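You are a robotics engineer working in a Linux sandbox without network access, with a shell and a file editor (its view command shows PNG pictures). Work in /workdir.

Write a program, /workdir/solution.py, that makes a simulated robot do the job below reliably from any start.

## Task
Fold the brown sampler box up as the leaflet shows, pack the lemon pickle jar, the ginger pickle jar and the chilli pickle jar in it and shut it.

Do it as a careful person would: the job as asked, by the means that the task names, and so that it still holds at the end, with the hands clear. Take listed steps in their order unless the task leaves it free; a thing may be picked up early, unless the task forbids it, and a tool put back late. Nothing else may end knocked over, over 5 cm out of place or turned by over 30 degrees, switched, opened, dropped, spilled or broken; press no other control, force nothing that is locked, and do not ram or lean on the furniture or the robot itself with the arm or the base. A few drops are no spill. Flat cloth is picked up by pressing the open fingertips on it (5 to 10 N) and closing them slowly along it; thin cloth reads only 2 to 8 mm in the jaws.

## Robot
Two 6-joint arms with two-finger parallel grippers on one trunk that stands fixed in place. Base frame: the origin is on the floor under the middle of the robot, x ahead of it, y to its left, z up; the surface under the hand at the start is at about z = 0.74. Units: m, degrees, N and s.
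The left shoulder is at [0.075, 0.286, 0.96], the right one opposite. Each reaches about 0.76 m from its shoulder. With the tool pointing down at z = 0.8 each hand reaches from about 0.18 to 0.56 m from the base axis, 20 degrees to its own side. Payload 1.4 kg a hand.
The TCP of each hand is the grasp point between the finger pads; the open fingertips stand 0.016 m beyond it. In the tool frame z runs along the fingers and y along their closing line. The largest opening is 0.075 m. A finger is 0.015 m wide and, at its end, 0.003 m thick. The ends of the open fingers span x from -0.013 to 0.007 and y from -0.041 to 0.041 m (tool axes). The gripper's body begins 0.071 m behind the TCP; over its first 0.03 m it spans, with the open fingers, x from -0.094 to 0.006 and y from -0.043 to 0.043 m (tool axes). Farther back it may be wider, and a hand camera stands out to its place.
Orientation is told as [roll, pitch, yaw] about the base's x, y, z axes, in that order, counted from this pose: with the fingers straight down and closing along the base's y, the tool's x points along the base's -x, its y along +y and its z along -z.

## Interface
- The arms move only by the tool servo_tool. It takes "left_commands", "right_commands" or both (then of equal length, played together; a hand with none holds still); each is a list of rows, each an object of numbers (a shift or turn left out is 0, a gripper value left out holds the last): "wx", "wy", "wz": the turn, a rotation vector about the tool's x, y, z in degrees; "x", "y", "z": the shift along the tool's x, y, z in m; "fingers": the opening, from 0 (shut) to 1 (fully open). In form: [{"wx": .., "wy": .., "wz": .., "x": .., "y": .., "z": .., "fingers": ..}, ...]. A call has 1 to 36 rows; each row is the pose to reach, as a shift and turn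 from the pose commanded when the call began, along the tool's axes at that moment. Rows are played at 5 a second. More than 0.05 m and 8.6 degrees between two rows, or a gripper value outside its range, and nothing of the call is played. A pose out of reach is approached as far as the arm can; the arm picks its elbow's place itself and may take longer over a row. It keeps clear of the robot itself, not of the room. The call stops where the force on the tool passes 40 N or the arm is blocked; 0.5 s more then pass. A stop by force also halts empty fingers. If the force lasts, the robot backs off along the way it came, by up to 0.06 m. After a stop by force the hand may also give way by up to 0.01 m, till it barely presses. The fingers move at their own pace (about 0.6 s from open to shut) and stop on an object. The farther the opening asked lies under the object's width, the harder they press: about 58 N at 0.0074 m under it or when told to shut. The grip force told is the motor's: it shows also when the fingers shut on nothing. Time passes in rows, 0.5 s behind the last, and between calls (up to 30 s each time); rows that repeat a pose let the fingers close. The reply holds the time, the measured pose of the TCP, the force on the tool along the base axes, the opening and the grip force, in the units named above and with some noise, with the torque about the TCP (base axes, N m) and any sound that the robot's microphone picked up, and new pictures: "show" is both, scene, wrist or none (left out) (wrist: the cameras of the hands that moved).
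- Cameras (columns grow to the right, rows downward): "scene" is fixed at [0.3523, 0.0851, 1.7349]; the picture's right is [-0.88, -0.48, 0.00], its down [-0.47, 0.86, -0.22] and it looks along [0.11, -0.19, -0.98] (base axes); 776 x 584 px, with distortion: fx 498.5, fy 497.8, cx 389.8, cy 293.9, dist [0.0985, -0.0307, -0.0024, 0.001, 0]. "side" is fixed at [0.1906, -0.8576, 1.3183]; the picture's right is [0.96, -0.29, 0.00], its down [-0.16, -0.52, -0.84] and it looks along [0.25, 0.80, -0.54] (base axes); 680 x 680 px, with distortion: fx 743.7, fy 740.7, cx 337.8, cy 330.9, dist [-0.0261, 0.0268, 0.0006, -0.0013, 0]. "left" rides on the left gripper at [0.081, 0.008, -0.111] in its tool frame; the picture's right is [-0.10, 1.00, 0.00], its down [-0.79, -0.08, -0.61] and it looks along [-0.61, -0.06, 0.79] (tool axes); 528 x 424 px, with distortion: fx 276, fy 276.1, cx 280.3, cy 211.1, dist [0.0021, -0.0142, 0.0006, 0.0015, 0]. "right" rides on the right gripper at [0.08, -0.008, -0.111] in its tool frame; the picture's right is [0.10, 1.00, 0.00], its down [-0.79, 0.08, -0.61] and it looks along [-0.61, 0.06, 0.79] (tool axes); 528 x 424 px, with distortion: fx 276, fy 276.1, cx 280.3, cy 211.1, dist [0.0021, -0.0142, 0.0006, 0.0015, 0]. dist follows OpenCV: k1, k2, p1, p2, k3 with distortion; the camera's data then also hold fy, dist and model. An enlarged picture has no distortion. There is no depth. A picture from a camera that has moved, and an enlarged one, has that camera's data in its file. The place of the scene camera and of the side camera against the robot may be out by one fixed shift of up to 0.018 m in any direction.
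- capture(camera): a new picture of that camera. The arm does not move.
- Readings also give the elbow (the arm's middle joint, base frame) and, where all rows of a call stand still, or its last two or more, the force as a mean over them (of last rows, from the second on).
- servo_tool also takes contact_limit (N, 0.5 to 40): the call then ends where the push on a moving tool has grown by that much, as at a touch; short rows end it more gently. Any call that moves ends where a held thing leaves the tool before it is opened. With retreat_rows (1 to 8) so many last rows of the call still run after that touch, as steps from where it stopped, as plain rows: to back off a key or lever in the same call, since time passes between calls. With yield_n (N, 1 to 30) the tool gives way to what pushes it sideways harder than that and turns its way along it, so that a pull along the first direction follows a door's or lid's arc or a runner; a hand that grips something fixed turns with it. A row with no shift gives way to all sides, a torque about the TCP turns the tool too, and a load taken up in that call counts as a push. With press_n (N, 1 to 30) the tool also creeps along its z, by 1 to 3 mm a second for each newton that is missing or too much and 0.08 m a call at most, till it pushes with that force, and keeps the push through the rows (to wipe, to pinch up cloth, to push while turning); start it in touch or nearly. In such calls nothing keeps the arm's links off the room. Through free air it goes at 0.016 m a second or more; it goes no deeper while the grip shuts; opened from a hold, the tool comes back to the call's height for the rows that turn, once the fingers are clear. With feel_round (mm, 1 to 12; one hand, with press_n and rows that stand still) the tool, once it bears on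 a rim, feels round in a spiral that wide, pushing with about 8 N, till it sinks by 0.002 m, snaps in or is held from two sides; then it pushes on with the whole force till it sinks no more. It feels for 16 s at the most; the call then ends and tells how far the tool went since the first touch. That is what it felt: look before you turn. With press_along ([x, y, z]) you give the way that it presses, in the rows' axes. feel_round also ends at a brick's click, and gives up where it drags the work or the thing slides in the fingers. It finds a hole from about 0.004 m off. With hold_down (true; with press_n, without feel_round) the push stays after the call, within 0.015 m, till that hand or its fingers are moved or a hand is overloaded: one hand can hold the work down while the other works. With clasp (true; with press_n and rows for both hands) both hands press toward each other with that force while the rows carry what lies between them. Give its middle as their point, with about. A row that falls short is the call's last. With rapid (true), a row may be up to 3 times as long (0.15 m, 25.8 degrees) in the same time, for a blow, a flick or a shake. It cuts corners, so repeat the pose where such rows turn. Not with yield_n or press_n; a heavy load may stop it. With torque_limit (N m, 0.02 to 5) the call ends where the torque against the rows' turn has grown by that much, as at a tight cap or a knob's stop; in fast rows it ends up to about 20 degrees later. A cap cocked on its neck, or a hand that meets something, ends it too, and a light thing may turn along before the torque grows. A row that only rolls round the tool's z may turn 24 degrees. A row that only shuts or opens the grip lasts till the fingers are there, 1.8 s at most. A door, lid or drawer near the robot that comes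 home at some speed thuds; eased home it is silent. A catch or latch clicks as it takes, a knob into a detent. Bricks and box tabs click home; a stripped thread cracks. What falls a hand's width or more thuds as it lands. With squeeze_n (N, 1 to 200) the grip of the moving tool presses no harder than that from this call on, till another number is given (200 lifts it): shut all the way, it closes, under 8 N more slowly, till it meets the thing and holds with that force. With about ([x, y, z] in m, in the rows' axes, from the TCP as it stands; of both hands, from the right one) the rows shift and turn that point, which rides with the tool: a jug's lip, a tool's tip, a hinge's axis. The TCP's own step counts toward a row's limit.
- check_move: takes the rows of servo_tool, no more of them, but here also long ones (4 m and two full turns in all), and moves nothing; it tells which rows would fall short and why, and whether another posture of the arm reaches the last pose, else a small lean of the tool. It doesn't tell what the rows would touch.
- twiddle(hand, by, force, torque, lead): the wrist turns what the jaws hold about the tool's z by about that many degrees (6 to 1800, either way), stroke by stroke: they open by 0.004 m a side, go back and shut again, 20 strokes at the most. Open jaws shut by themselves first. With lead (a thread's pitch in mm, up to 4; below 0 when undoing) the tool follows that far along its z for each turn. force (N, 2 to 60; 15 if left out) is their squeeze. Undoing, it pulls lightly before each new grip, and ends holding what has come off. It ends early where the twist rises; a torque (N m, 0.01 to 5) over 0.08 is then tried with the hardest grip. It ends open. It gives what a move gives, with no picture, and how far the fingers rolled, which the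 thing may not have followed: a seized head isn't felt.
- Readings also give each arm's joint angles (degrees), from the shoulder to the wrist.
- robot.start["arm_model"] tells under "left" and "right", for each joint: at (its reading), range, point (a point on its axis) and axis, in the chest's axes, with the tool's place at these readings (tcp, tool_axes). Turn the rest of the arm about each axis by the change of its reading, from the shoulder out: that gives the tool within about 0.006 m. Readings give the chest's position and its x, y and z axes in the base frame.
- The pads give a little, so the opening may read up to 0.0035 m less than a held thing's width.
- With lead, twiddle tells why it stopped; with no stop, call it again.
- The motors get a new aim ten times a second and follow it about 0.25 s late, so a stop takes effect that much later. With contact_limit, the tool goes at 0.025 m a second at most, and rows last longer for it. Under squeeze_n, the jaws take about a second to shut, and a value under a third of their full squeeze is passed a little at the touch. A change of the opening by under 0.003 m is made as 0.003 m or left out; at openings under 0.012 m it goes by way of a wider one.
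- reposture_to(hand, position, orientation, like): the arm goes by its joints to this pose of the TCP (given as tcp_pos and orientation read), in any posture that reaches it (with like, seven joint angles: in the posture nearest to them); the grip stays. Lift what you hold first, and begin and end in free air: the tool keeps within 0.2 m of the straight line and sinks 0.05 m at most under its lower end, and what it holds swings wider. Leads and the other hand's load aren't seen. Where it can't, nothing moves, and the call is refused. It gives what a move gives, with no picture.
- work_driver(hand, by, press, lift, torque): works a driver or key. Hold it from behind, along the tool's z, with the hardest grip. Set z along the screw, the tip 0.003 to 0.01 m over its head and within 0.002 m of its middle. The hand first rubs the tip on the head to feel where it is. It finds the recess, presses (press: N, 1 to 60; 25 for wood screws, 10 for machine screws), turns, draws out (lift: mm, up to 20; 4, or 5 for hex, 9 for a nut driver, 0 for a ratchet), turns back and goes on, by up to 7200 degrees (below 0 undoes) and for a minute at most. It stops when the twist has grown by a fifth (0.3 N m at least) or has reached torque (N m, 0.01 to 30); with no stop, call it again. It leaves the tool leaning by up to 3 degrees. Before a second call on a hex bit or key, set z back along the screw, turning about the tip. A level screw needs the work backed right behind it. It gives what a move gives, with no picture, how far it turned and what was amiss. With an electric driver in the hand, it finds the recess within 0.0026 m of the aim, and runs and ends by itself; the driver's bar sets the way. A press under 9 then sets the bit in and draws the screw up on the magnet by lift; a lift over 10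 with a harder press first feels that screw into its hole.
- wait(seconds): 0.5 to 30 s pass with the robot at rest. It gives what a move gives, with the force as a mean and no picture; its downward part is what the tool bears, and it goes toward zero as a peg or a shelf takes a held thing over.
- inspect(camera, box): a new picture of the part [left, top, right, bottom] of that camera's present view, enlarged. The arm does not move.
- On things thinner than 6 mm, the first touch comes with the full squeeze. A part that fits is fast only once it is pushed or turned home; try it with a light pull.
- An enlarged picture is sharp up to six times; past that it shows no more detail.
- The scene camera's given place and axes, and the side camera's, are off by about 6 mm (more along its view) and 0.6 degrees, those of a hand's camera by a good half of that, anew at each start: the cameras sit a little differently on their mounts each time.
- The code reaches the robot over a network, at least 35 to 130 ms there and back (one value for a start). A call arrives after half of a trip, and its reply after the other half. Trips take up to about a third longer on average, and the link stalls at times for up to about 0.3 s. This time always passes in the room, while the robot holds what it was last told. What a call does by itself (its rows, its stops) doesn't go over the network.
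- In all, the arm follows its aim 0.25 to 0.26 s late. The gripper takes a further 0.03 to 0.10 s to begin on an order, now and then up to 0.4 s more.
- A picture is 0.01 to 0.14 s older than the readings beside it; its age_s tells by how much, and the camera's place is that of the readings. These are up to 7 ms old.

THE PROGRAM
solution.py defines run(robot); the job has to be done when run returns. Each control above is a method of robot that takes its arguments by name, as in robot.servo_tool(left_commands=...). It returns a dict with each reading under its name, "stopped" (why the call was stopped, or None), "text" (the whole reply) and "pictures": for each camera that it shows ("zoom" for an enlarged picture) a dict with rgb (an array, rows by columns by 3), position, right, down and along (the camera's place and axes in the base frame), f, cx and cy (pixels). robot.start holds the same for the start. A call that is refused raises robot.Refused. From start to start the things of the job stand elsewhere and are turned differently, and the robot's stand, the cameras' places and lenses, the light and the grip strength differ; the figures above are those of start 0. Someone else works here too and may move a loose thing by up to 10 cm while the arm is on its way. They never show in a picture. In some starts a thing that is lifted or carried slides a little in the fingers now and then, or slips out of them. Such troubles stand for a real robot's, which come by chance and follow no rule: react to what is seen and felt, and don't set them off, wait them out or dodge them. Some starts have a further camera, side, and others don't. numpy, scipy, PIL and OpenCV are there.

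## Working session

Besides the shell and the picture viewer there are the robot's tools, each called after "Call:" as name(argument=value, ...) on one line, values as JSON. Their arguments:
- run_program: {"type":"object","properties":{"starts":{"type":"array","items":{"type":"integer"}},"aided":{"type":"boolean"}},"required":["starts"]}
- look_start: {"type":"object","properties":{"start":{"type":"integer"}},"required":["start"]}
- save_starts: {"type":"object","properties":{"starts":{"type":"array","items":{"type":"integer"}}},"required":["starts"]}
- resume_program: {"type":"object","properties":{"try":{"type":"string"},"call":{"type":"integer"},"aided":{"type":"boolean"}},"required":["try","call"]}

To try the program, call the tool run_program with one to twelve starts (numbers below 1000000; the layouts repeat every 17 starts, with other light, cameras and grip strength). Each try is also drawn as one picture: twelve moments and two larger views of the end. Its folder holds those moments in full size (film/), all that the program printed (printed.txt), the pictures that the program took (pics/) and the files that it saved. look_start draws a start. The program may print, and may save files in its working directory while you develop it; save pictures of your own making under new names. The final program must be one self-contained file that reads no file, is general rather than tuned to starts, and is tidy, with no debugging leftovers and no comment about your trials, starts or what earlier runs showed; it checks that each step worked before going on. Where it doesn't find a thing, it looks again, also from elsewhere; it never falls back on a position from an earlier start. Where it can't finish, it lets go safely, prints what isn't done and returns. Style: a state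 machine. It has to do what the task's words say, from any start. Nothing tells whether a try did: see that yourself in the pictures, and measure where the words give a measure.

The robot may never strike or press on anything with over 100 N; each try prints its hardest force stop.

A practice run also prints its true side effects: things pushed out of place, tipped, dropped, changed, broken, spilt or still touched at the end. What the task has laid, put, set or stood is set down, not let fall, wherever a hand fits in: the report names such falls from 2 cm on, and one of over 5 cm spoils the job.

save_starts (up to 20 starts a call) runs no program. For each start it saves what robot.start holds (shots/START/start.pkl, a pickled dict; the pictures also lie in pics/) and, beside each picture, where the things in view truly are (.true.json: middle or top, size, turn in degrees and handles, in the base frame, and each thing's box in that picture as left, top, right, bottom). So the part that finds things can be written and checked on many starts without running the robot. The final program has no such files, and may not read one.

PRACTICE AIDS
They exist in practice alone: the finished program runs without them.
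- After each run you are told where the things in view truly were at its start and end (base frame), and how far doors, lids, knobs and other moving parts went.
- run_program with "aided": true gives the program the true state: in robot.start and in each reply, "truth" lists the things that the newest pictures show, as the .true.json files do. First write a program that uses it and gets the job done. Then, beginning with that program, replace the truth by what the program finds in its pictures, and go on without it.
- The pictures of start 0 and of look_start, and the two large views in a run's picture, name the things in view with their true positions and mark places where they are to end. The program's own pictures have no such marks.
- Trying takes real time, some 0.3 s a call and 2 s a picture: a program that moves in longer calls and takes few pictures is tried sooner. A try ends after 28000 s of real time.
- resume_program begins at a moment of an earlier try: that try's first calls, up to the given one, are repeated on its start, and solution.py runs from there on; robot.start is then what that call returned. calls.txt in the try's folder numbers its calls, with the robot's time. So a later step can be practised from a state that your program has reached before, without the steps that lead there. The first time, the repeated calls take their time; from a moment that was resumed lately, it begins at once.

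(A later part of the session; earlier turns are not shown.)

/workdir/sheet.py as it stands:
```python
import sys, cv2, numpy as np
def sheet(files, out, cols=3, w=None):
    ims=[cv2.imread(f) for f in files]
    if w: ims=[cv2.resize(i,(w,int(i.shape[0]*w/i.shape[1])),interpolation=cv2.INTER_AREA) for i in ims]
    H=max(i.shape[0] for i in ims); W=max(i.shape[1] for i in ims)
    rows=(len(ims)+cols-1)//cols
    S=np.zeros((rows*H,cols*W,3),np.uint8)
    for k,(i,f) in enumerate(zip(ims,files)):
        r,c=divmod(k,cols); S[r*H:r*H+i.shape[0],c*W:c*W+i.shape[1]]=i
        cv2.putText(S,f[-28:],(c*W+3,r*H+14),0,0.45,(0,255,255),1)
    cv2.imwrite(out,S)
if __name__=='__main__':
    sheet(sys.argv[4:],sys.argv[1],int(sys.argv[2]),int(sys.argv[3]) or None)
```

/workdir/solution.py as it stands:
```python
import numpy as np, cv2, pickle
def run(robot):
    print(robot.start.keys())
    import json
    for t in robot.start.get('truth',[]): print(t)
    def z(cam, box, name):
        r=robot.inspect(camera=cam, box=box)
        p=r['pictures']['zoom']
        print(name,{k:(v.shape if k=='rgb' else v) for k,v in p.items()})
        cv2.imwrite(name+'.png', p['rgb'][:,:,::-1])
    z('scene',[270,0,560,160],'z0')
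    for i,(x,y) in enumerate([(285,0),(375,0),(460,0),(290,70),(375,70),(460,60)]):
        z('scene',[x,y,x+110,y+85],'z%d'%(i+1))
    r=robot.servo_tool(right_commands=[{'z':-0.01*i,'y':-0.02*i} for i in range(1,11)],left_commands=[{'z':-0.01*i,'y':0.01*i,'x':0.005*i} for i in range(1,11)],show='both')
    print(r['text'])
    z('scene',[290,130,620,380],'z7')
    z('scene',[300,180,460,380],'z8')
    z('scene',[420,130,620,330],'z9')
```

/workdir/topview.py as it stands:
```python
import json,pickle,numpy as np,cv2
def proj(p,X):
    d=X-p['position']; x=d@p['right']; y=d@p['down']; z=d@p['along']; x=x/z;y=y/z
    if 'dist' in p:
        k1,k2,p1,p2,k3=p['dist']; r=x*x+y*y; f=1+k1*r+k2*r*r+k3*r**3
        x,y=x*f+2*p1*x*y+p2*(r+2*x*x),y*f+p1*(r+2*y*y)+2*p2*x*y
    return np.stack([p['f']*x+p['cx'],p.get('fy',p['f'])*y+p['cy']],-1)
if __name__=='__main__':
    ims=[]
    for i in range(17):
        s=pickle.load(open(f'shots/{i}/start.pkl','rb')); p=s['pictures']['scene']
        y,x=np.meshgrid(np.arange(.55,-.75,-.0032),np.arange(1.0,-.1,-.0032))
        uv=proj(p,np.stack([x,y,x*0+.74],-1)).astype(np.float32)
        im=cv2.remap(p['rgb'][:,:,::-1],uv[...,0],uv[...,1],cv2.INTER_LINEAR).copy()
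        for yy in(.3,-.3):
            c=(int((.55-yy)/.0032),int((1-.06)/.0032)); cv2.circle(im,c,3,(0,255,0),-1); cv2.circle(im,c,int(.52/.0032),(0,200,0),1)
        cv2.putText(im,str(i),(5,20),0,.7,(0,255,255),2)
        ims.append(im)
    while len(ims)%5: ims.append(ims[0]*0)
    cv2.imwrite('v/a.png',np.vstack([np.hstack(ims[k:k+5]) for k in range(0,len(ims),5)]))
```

View /workdir/v/a.png

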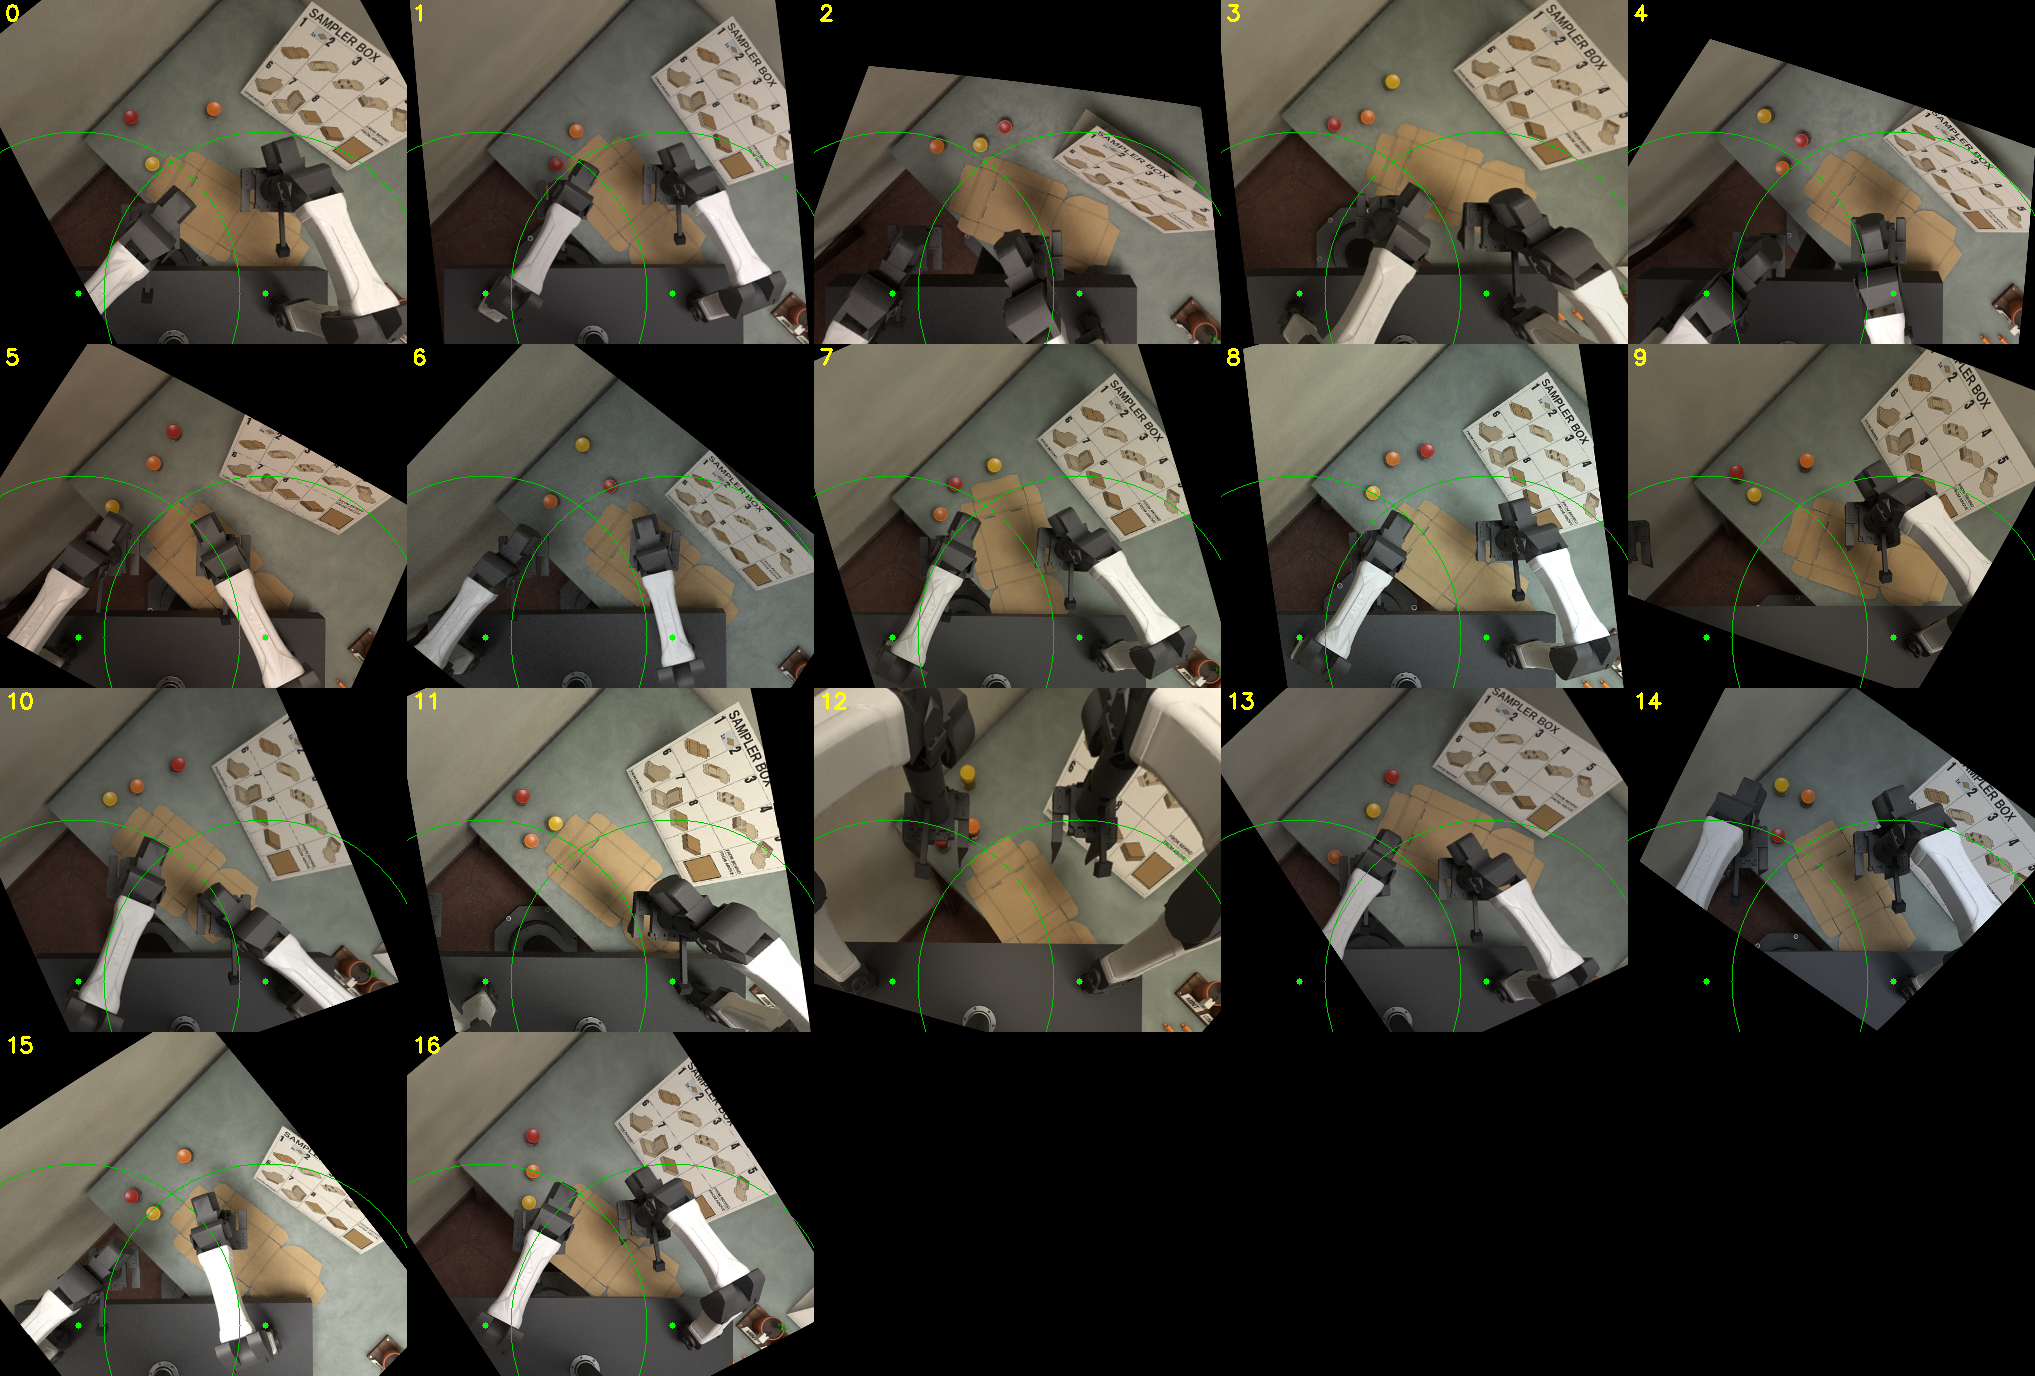

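```bash
cd /workdir
cat > lib0.py <<'E'
import math, pickle
import numpy as np, cv2
from scipy.spatial.transform import Rotation as Rot
np.set_printoptions(precision=4, suppress=True, linewidth=160)
DOWN = np.diag([-1.0, 1.0, -1.0])
HANDS = ('left', 'right')
def unit(v):
    v = np.asarray(v, float); return v / np.linalg.norm(v)
def rot(axis, deg):
    return Rot.from_rotvec(unit(axis) * math.radians(deg)).as_matrix()
def rpy(r, p, y):
    return Rot.from_euler('xyz', [r, p, y], degrees=True).as_matrix() @ DOWN
def to_rpy(R):
    return Rot.from_matrix(R @ DOWN).as_euler('xyz', degrees=True)
def rvec(R):
    return np.degrees(Rot.from_matrix(R).as_rotvec())

class Rig:
    def __init__(s, robot):
        s.robot = robot; s.last = robot.start; s.n = 0
        s.cmd = {h: s.meas(h) for h in HANDS}
        s.fing = {h: None for h in HANDS}
    def meas(s, h):
        return np.array(s.last[h + '_tcp_pos']), rpy(*s.last[h + '_orientation'])
    def force(s, h): return np.array(s.last[h + '_ft_force'])
    def dense(s, h, way, step, turn):
        p0, R0 = s.cmd[h]; out = []
        for w in way:
            p1 = p0 if w[0] is None else np.asarray(w[0], float); R1 = R0 if w[1] is None else w[1]
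            f = w[2] if len(w) > 2 else None
            rv = Rot.from_matrix(R0.T @ R1).as_rotvec()
            n = max(1, math.ceil(np.linalg.norm(p1 - p0) / step - 1e-6), math.ceil(math.degrees(np.linalg.norm(rv)) / turn - 1e-6))
            for k in range(1, n + 1):
                out.append((p0 + (p1 - p0) * k / n, R0 @ Rot.from_rotvec(rv * k / n).as_matrix(), f))
            p0, R0 = p1, R1
        return out
    def go(s, step=0.03, turn=7.0, say=None, **kw):
        ways = {h: s.dense(h, kw.pop(h), step, turn) for h in HANDS if h in kw}
        n = max(len(w) for w in ways.values())
        for h in ways: ways[h] += [ways[h][-1]] * (n - len(ways[h]))
        show = kw.pop('show', None)
        for a in range(0, n, 36):
            args = dict(kw)
            if show and a + 36 >= n: args['show'] = show
            for h, w in ways.items():
                p0, R0 = s.cmd[h]; rows = []
                for p, R, f in w[a:a + 36]:
                    d = R0.T @ (p - p0); r = rvec(R0.T @ R)
                    row = dict(zip(('x', 'y', 'z', 'wx', 'wy', 'wz'), map(float, [*d, *r])))
                    if f is not None: row['fingers'] = float(f)
                    rows.append(row)
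                args[h + '_commands'] = rows
            s.last = s.robot.servo_tool(**args)
            odd = [l for l in s.last['text'].split('\n') if not l.startswith(('left_', 'right_', 'chest', 'time', 'left joints', 'right joints'))]
            bad = s.last['stopped'] or 'out of reach' in s.last['text']
            for h, w in ways.items():
                s.cmd[h] = s.meas(h) if bad else w[a:a + 36][-1][:2]
            if odd: print('   !', odd)
            if bad: break
        if say is not None:
            for h in ways: s.tell(h, say)
        return s.last
    def tell(s, h, say=''):
        p, R = s.meas(h); pc, Rc = s.cmd[h]
        print('%-10s t%.1f %s p%s o%s err%s rot%s F%s w%.4f' % (say, s.last['time'], h[0], np.round(p*1000,1), s.last[h + '_orientation'], np.round((p - pc) * 1000, 1), np.round(rvec(R @ Rc.T), 1), s.force(h), s.last[h + '_width']))
    def zoom(s, cam, centre, half, name=None):
        c = s.cams[cam]; uv = project(c, np.asarray(centre, float))
        r = half * c['f'] / ((np.asarray(centre) - c['position']) @ c['along'])
        H, W = c['rgb'].shape[:2]; rx = r * W / H
        box = [max(0, uv[0] - rx), max(0, uv[1] - r), min(W, uv[0] + rx), min(H, uv[1] + r)]
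        out = s.robot.inspect(camera=cam, box=[int(b) for b in box]); p = out['pictures']['zoom']
        s.truth = out.get('truth')
        if name: cv2.imwrite(name + '.png', p['rgb'][:, :, ::-1])
        return p

def project(p, X):
    d = X - p['position']; z = d @ p['along']; x = d @ p['right'] / z; y = d @ p['down'] / z
    if 'dist' in p:
        k1, k2, p1, p2, k3 = p['dist']; r = x * x + y * y; f = 1 + k1 * r + k2 * r * r + k3 * r ** 3
        x, y = x * f + 2 * p1 * x * y + p2 * (r + 2 * x * x), y * f + p1 * (r + 2 * y * y) + 2 * p2 * x * y
    return np.stack([p['f'] * x + p['cx'], p.get('fy', p['f']) * y + p['cy']], -1)
E
cat > e1.py <<'E'
def run(robot):
    g=Rig(robot); g.cams=robot.start['pictures']
    P=np.array([.36,-.25,.86])
    k=0
    for o,f in [((0,0,-17),1),((0,0,-17),0),((0,0,73),1),((0,0,73),0),((-30,0,-17),0),((0,-30,73),1)]:
        g.go(right=[(P,rpy(*o),f),(None,None),(None,None)],say=str(o))
        print(g.last['right_joint angles'])
        g.zoom('side',P+[0,0,.09],.17,'a%d'%k)
        g.zoom('side',P+[0,0,.025],.06,'b%d'%k)
        r=robot.capture(camera='right'); cv2.imwrite('c%d.png'%k,r['pictures']['right']['rgb'][:,:,::-1]); k+=1
    print(r.keys())
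E
cat lib0.py e1.py > solution.py
```

```text
(no output)
```

Call:
run_program(starts=[0])

```text
start 0: the program ran to its end; ended at 20 s after 24 calls; force stops 0; side effects: none; picture: runs/004_start0/film.png
truly, at the start (base frame, m): brown sampler box middle [0.341, -0.12, 0.741], turned 148.0 degrees; lemon pickle jar middle [0.472, 0.058, 0.76], turned 74.0 degrees; brown sampler box inside top [0.34, -0.122, 0.743], turned 148.0 degrees; ginger pickle jar middle [0.641, -0.131, 0.76], turned -167.0 degrees; chilli pickle jar middle [0.616, 0.123, 0.76], turned -70.0 degrees; brown sampler box back wall middle [0.282, -0.215, 0.741], turned to -0.0 degrees (shut 90.0, open 0.0); brown sampler box left back ear middle [0.372, -0.27, 0.741], turned to 0.0 degrees (shut 90.0, open 0.0); brown sampler box left side middle [0.431, -0.176, 0.741], turned to 0.0 degrees (shut 90.0, open 0.0); brown sampler box lid middle [0.226, -0.305, 0.741], turned to 0.0 degrees (shut 90.0, open 0.0); brown sampler box right back ear middle [0.192, -0.158, 0.741], turned to 0.0 degrees (shut 90.0, open 0.0); brown sampler box left lid wing middle [0.306, -0.358, 0.741], turned to 0.0 degrees (shut 90.0, open 0.0); brown sampler box right front ear middle [0.31, 0.031, 0.741], turned to -0.0 degrees (shut 90.0, open 0.0); brown sampler box right side middle [0.25, -0.064, 0.741], turned to 0.0 degrees (shut 90.0, open 0.0); brown sampler box front wall middle [0.399, -0.026, 0.741], turned to -0.0 degrees (shut 90.0, open 0.0); brown sampler box left front ear middle [0.49, -0.081, 0.741], turned to -0.0 degrees (shut 90.0, open 0.0); brown sampler box right lid wing middle [0.143, -0.257, 0.741], turned to 0.0 degrees (shut 90.0, open 0.0)
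truly, at the end (base frame, m): brown sampler box middle [0.341, -0.12, 0.741], turned 148.0 degrees; lemon pickle jar middle [0.472, 0.058, 0.76], turned 74.0 degrees; brown sampler box inside top [0.34, -0.122, 0.743], turned 148.0 degrees; ginger pickle jar middle [0.641, -0.131, 0.76], turned -167.0 degrees; chilli pickle jar middle [0.616, 0.123, 0.76], turned -70.0 degrees; brown sampler box left back ear middle [0.372, -0.27, 0.741], turned to 0.0 degrees (shut 90.0, open 0.0); brown sampler box back wall middle [0.282, -0.215, 0.741], turned to -0.0 degrees (shut 90.0, open 0.0); brown sampler box left side middle [0.431, -0.176, 0.741], turned to 0.0 degrees (shut 90.0, open 0.0); brown sampler box left lid wing middle [0.306, -0.358, 0.741], turned to 0.0 degrees (shut 90.0, open 0.0); brown sampler box lid middle [0.226, -0.305, 0.741], turned to 0.0 degrees (shut 90.0, open 0.0); brown sampler box right back ear middle [0.192, -0.158, 0.741], turned to 0.0 degrees (shut 90.0, open 0.0); brown sampler box left front ear middle [0.49, -0.081, 0.741], turned to -0.0 degrees (shut 90.0, open 0.0); brown sampler box right side middle [0.25, -0.064, 0.741], turned to 0.0 degrees (shut 90.0, open 0.0); brown sampler box right lid wing middle [0.143, -0.257, 0.741], turned to 0.0 degrees (shut 90.0, open 0.0); brown sampler box front wall middle [0.399, -0.026, 0.741], turned to -0.0 degrees (shut 90.0, open 0.0); brown sampler box lid flap middle [0.172, -0.391, 0.741], turned to 0.0 degrees (shut 90.0, open 0.0)
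truly, parts that move: brown sampler box back wall turns from 90 (shut) to 0 (open) degrees: -0 at the start, -0 to -0 on the way, -0 at the end; brown sampler box left back ear turns from 90 (shut) to 0 (open) degrees: 0 at the start, 0 to 0 on the way, 0 at the end; brown sampler box left side turns from 90 (shut) to 0 (open) degrees: 0 at the start, 0 to 0 on the way, 0 at the end; brown sampler box lid turns from 90 (shut) to 0 (open) degrees: 0 at the start, 0 to 0 on the way, 0 at the end; brown sampler box right back ear turns from 90 (shut) to 0 (open) degrees: 0 at the start, 0 to 0 on the way, 0 at the end; brown sampler box left lid wing turns from 90 (shut) to 0 (open) degrees: 0 at the start, 0 to 0 on the way, 0 at the end; brown sampler box right front ear turns from 90 (shut) to 0 (open) degrees: -0 at the start, -0 to -0 on the way, -0 at the end; brown sampler box right side turns from 90 (shut) to 0 (open) degrees: 0 at the start, 0 to 0 on the way, 0 at the end
(0, 0, -17) t1.9 r p[ 359.9 -249.3  860.8] o[0.2, -0.2, -16.7] err[-0.1  0.7  0.8] rot[ 0.1 -0.2  0.3] F[-0.6  0.5  0.7] w0.0749
[6.3, 20.8, 0.0, 107.6, 51.3, 89.9, 23.0]
(0, 0, -17) t4.0 r p[ 359.3 -249.2  859.9] o[0.0, 0.1, -17.0] err[-0.7  0.8 -0.1] rot[0.  0.1 0. ] F[ 1.7 -0.1 -0.3] w0.0000
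[6.3, 21.1, 0.0, 107.6, 51.4, 90.0, 23.3]
(0, 0, 73) t8.2 r p[ 359.5 -250.2  859.5] o[0.3, 0.1, 72.7] err[-0.5 -0.2 -0.5] rot[-0.   0.3 -0.3] F[ 3.  -0.2 -1.4] w0.0749
[16.4, 17.8, 0.0, 112.2, 50.2, 89.9, -56.3]
(0, 0, 73) t10.4 r p[ 359.9 -249.9  860.2] o[0.0, 0.0, 72.9] err[-0.1  0.1  0.2] rot[ 0.   0.  -0.1] F[ 0.4  0.9 -1. ] w0.0000
[16.4, 17.6, 0.0, 112.3, 50.1, 89.9, -56.5]
(-30, 0, -17) t14.7 r p[ 360.4 -249.9  859.9] o[-29.6, -0.2, -16.8] err[ 0.4  0.1 -0.1] rot[ 0.3 -0.3  0.2] F[-2.3 -0.7 -0.8] w0.0000
[17.6, 35.8, 0.0, 91.1, 70.8, 114.2, 38.3]
(0, -30, 73) t19.3 r p[ 360.5 -249.9  860.2] o[-0.3, -29.9, 73.0] err[0.5 0.1 0.2] rot[-0.2 -0.2 -0.1] F[-0.4  0.3  1.1] w0.0749
[1.5, 7.1, 0.0, 125.8, 36.4, 61.9, -68.7]
dict_keys(['stopped', 'text', 'taken', 'pictures'])
```

```bash
cd /workdir; d=$(ls -d runs/* | tail -1); python3 sheet.py v/a.png 3 0 $d/a?.png;  python3 sheet.py v/b.png 3 0 $d/b?.png; python3 sheet.py v/c.png 3 0 $d/c?.png
```

```text
(no output)
```

View /workdir/v/a.png

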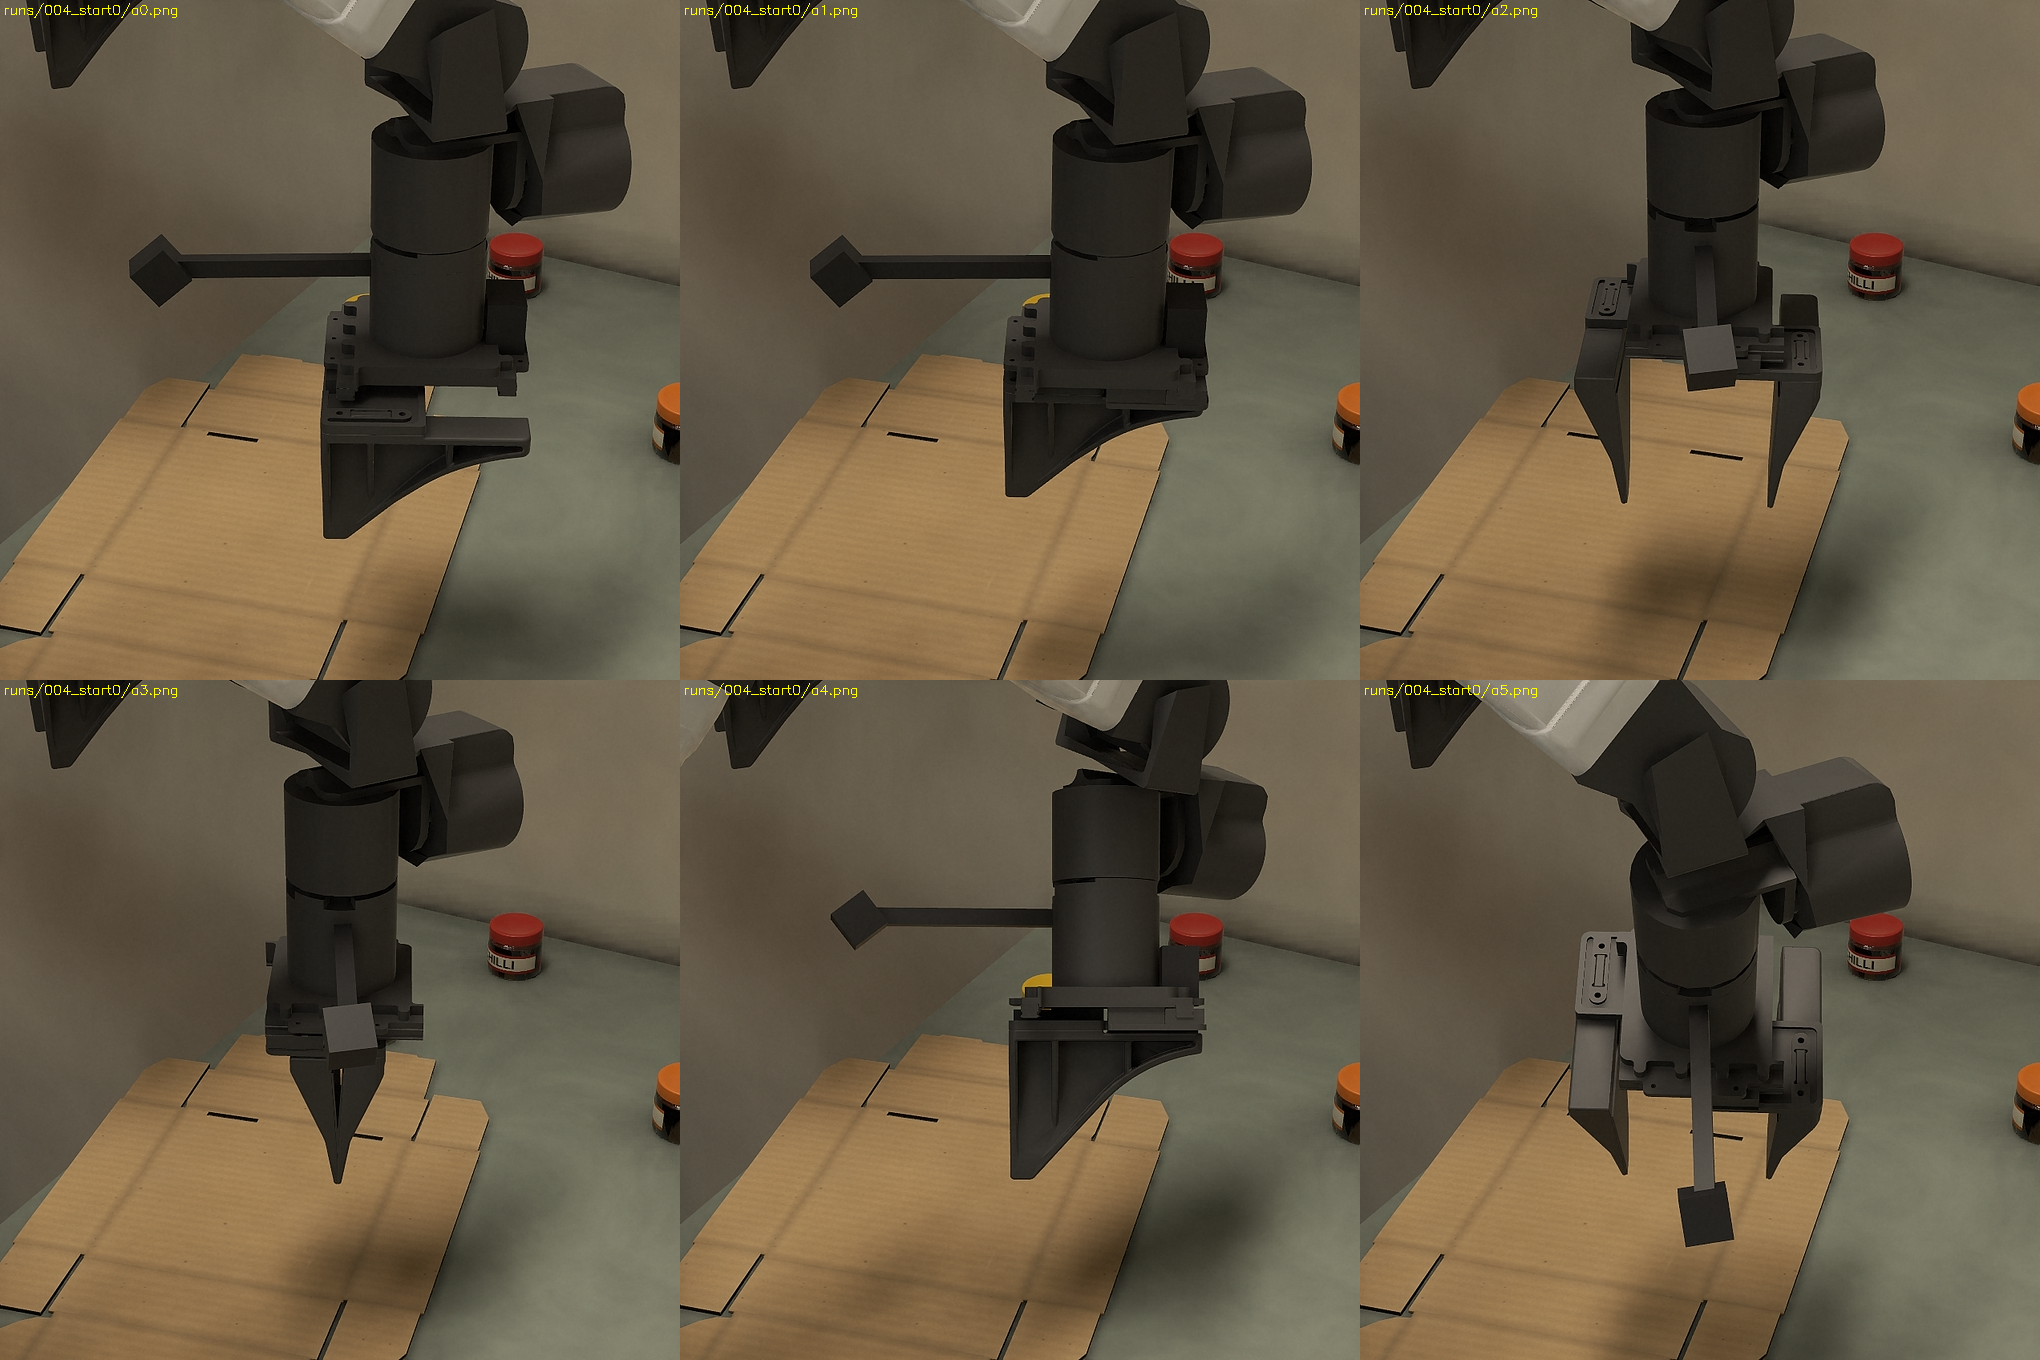

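View /workdir/v/b.png

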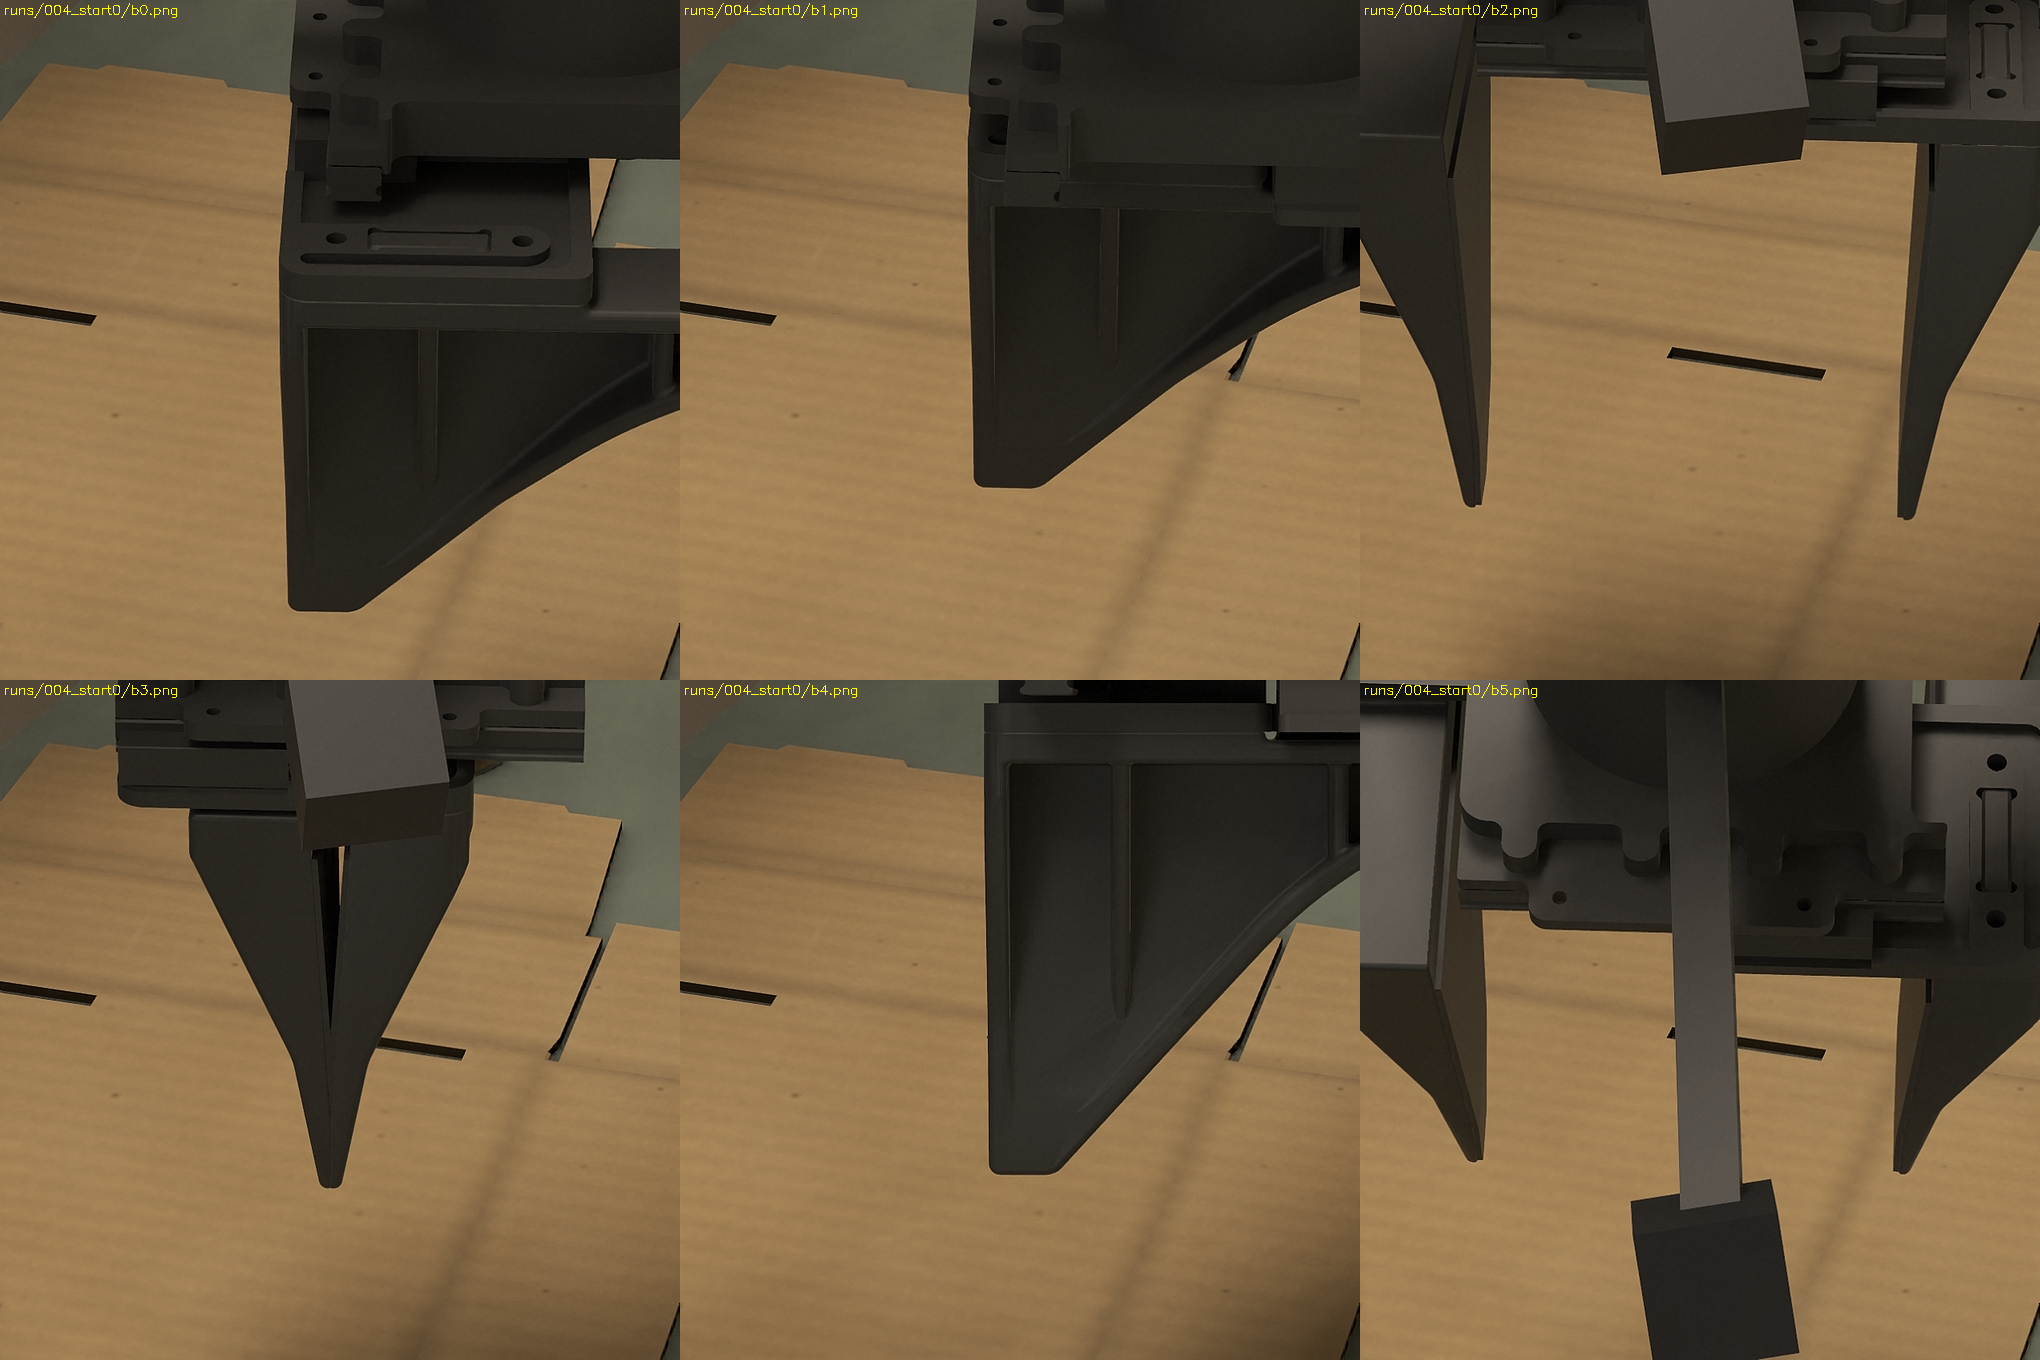

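View /workdir/v/c.png

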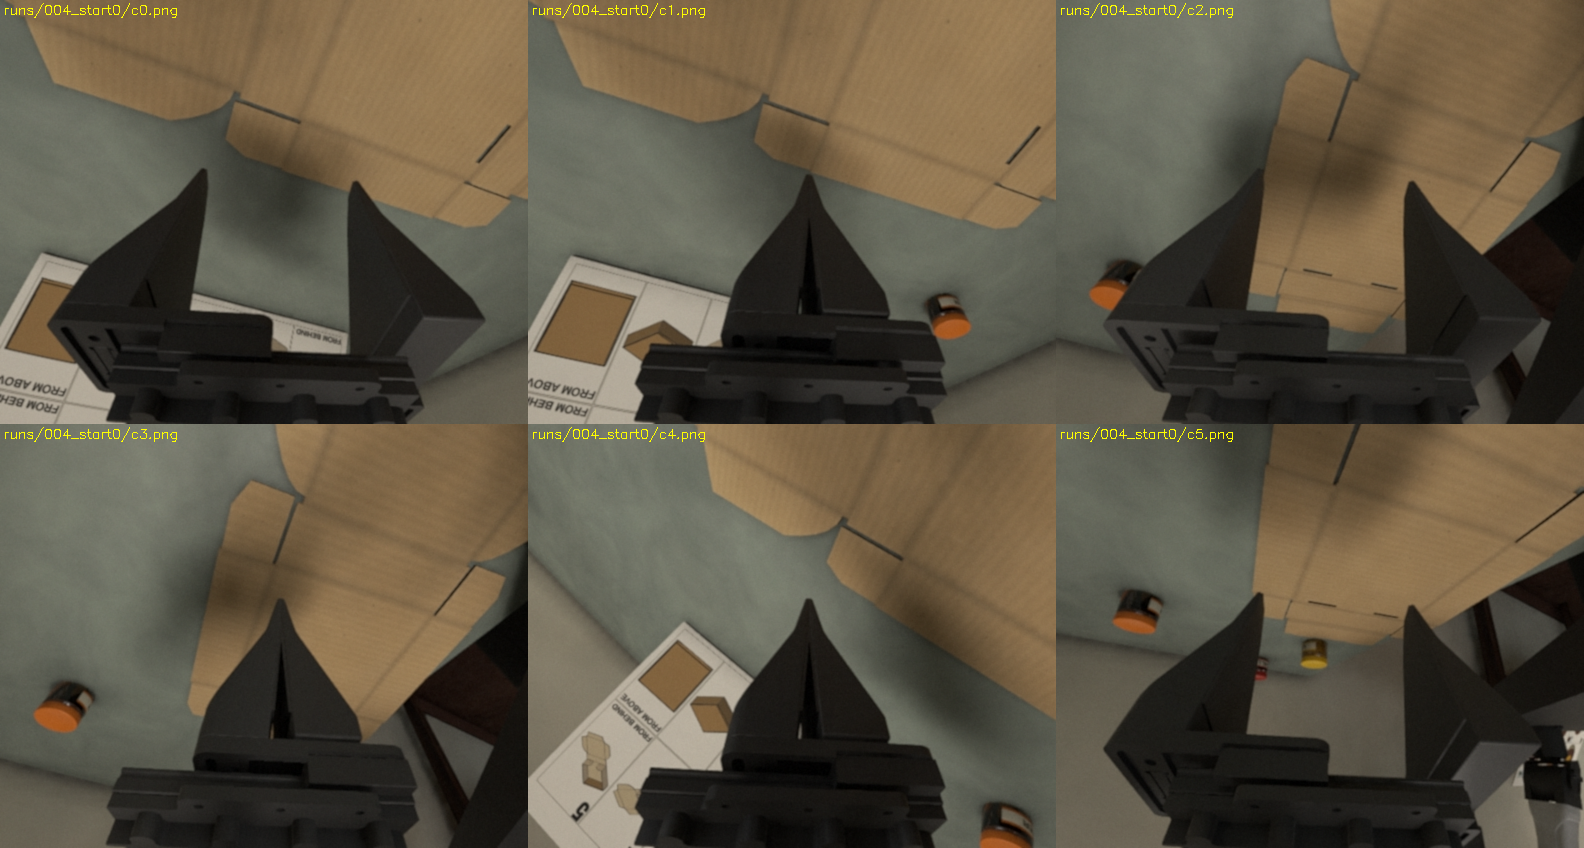

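```bash
cd /workdir
cat >> lib0.py <<'E'

class Box:
    def __init__(s, truth):
        T = {t['name']: t for t in truth}; b = T['brown sampler box']
        s.c = np.array([*b['centre'][:2], 0.74]); s.R = rot([0, 0, 1], b['yaw'] - 90)
    def P(s, u, v, z=0): return s.c + s.R @ np.array([u, v, z]) / 1000
    def D(s, u, v, z=0): return s.R @ unit([u, v, z])
    def L(s, p): return s.R.T @ (p - s.c) * 1000
def frame(z, x):
    z = unit(z); x = unit(np.asarray(x, float) - z * (z @ x)); return np.stack([x, np.cross(z, x), z], 1)
def at(tip, R, off=(0, 0, 0.016)): return np.asarray(tip) - R @ np.asarray(off)
def angles(truth):
    out = {t['name'][18:].replace('left ', 'L').replace('right ', 'R').replace('front ear','fe').replace('back ear','be').replace('lid wing','wing'): t['now'] for t in truth if 'now' in t}
    b = [t for t in truth if t['name'] == 'brown sampler box']
    return str({k: v for k, v in sorted(out.items()) if abs(v) > .6}) + (' box %s %s tilt %s' % (b[0]['centre'], b[0]['yaw'], b[0]['tilt']) if b else '')
E
cat > e2.py <<'E'
def run(robot):
    g=Rig(robot); g.cams=robot.start['pictures']; B=Box(robot.start['truth'])
    k=[0]
    def look(name,c=(0,-80,30),half=.11):
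        g.zoom('side',B.P(*c),half,'a%02d'%k[0]); k[0]+=1; print('  >>',k[0]-1,name,angles(g.truth))
    # left holds
    RL=frame(B.D(-.3,-.45,-1),B.D(0,1,0))
    RR=frame(B.D(0,.45,-1),B.D(-1,0,0))
    g.go(left=[(at(B.P(30,40,40),RL),RL,0)],right=[(at(B.P(-20,-150,40),RR),RR,0),(None,None)],say='pre')
    print(g.last['left_joint angles'],g.last['right_joint angles'])
    for z in (12,8,4,0,-4,-8,-12):
        g.go(left=[(at(B.P(30,40,z),RL),RL),(None,None),(None,None)],right=[(at(B.P(-20,-150,max(z,-4)),RR),RR),(None,None),(None,None)],say='z%d'%z)
    look('down',(-20,-130,10),.04)
    g.go(right=[(at(B.P(-20,-150,-1),RR),RR),(at(B.P(-20,-126,-1),RR),RR),(None,None)],step=.004,say='in')
    look('in',(-20,-130,10),.04)
    g.go(right=[(at(B.P(-20,-120,15),RR),RR),(None,None)],step=.003,say='up')
    look('up',(-20,-130,10),.04)
    g.go(right=[(at(B.P(-20,-100,20),RR),RR),(None,None)],step=.004,say='in2')
    look('in2')
    g.go(right=[(at(B.P(-20,-85,30),RR),RR),(None,None)],step=.004,say='in3')
    look('in3')
    g.go(right=[(at(B.P(-20,-130,30),RR),RR),(None,None)],step=.01,say='back')
    look('back')
    robot.wait(seconds=10); look('wait')
E
cat lib0.py e2.py > solution.py
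cat > show.sh <<'E'
#!/bin/bash
# show.sh prefix cols width
cd /workdir; d=${4:-$(ls -d runs/* | tail -1)}; python3 sheet.py v/a.png ${2:-4} ${3:-480} $d/${1:-a}*.png
E
chmod +x show.sh
```

```text
(no output)
```

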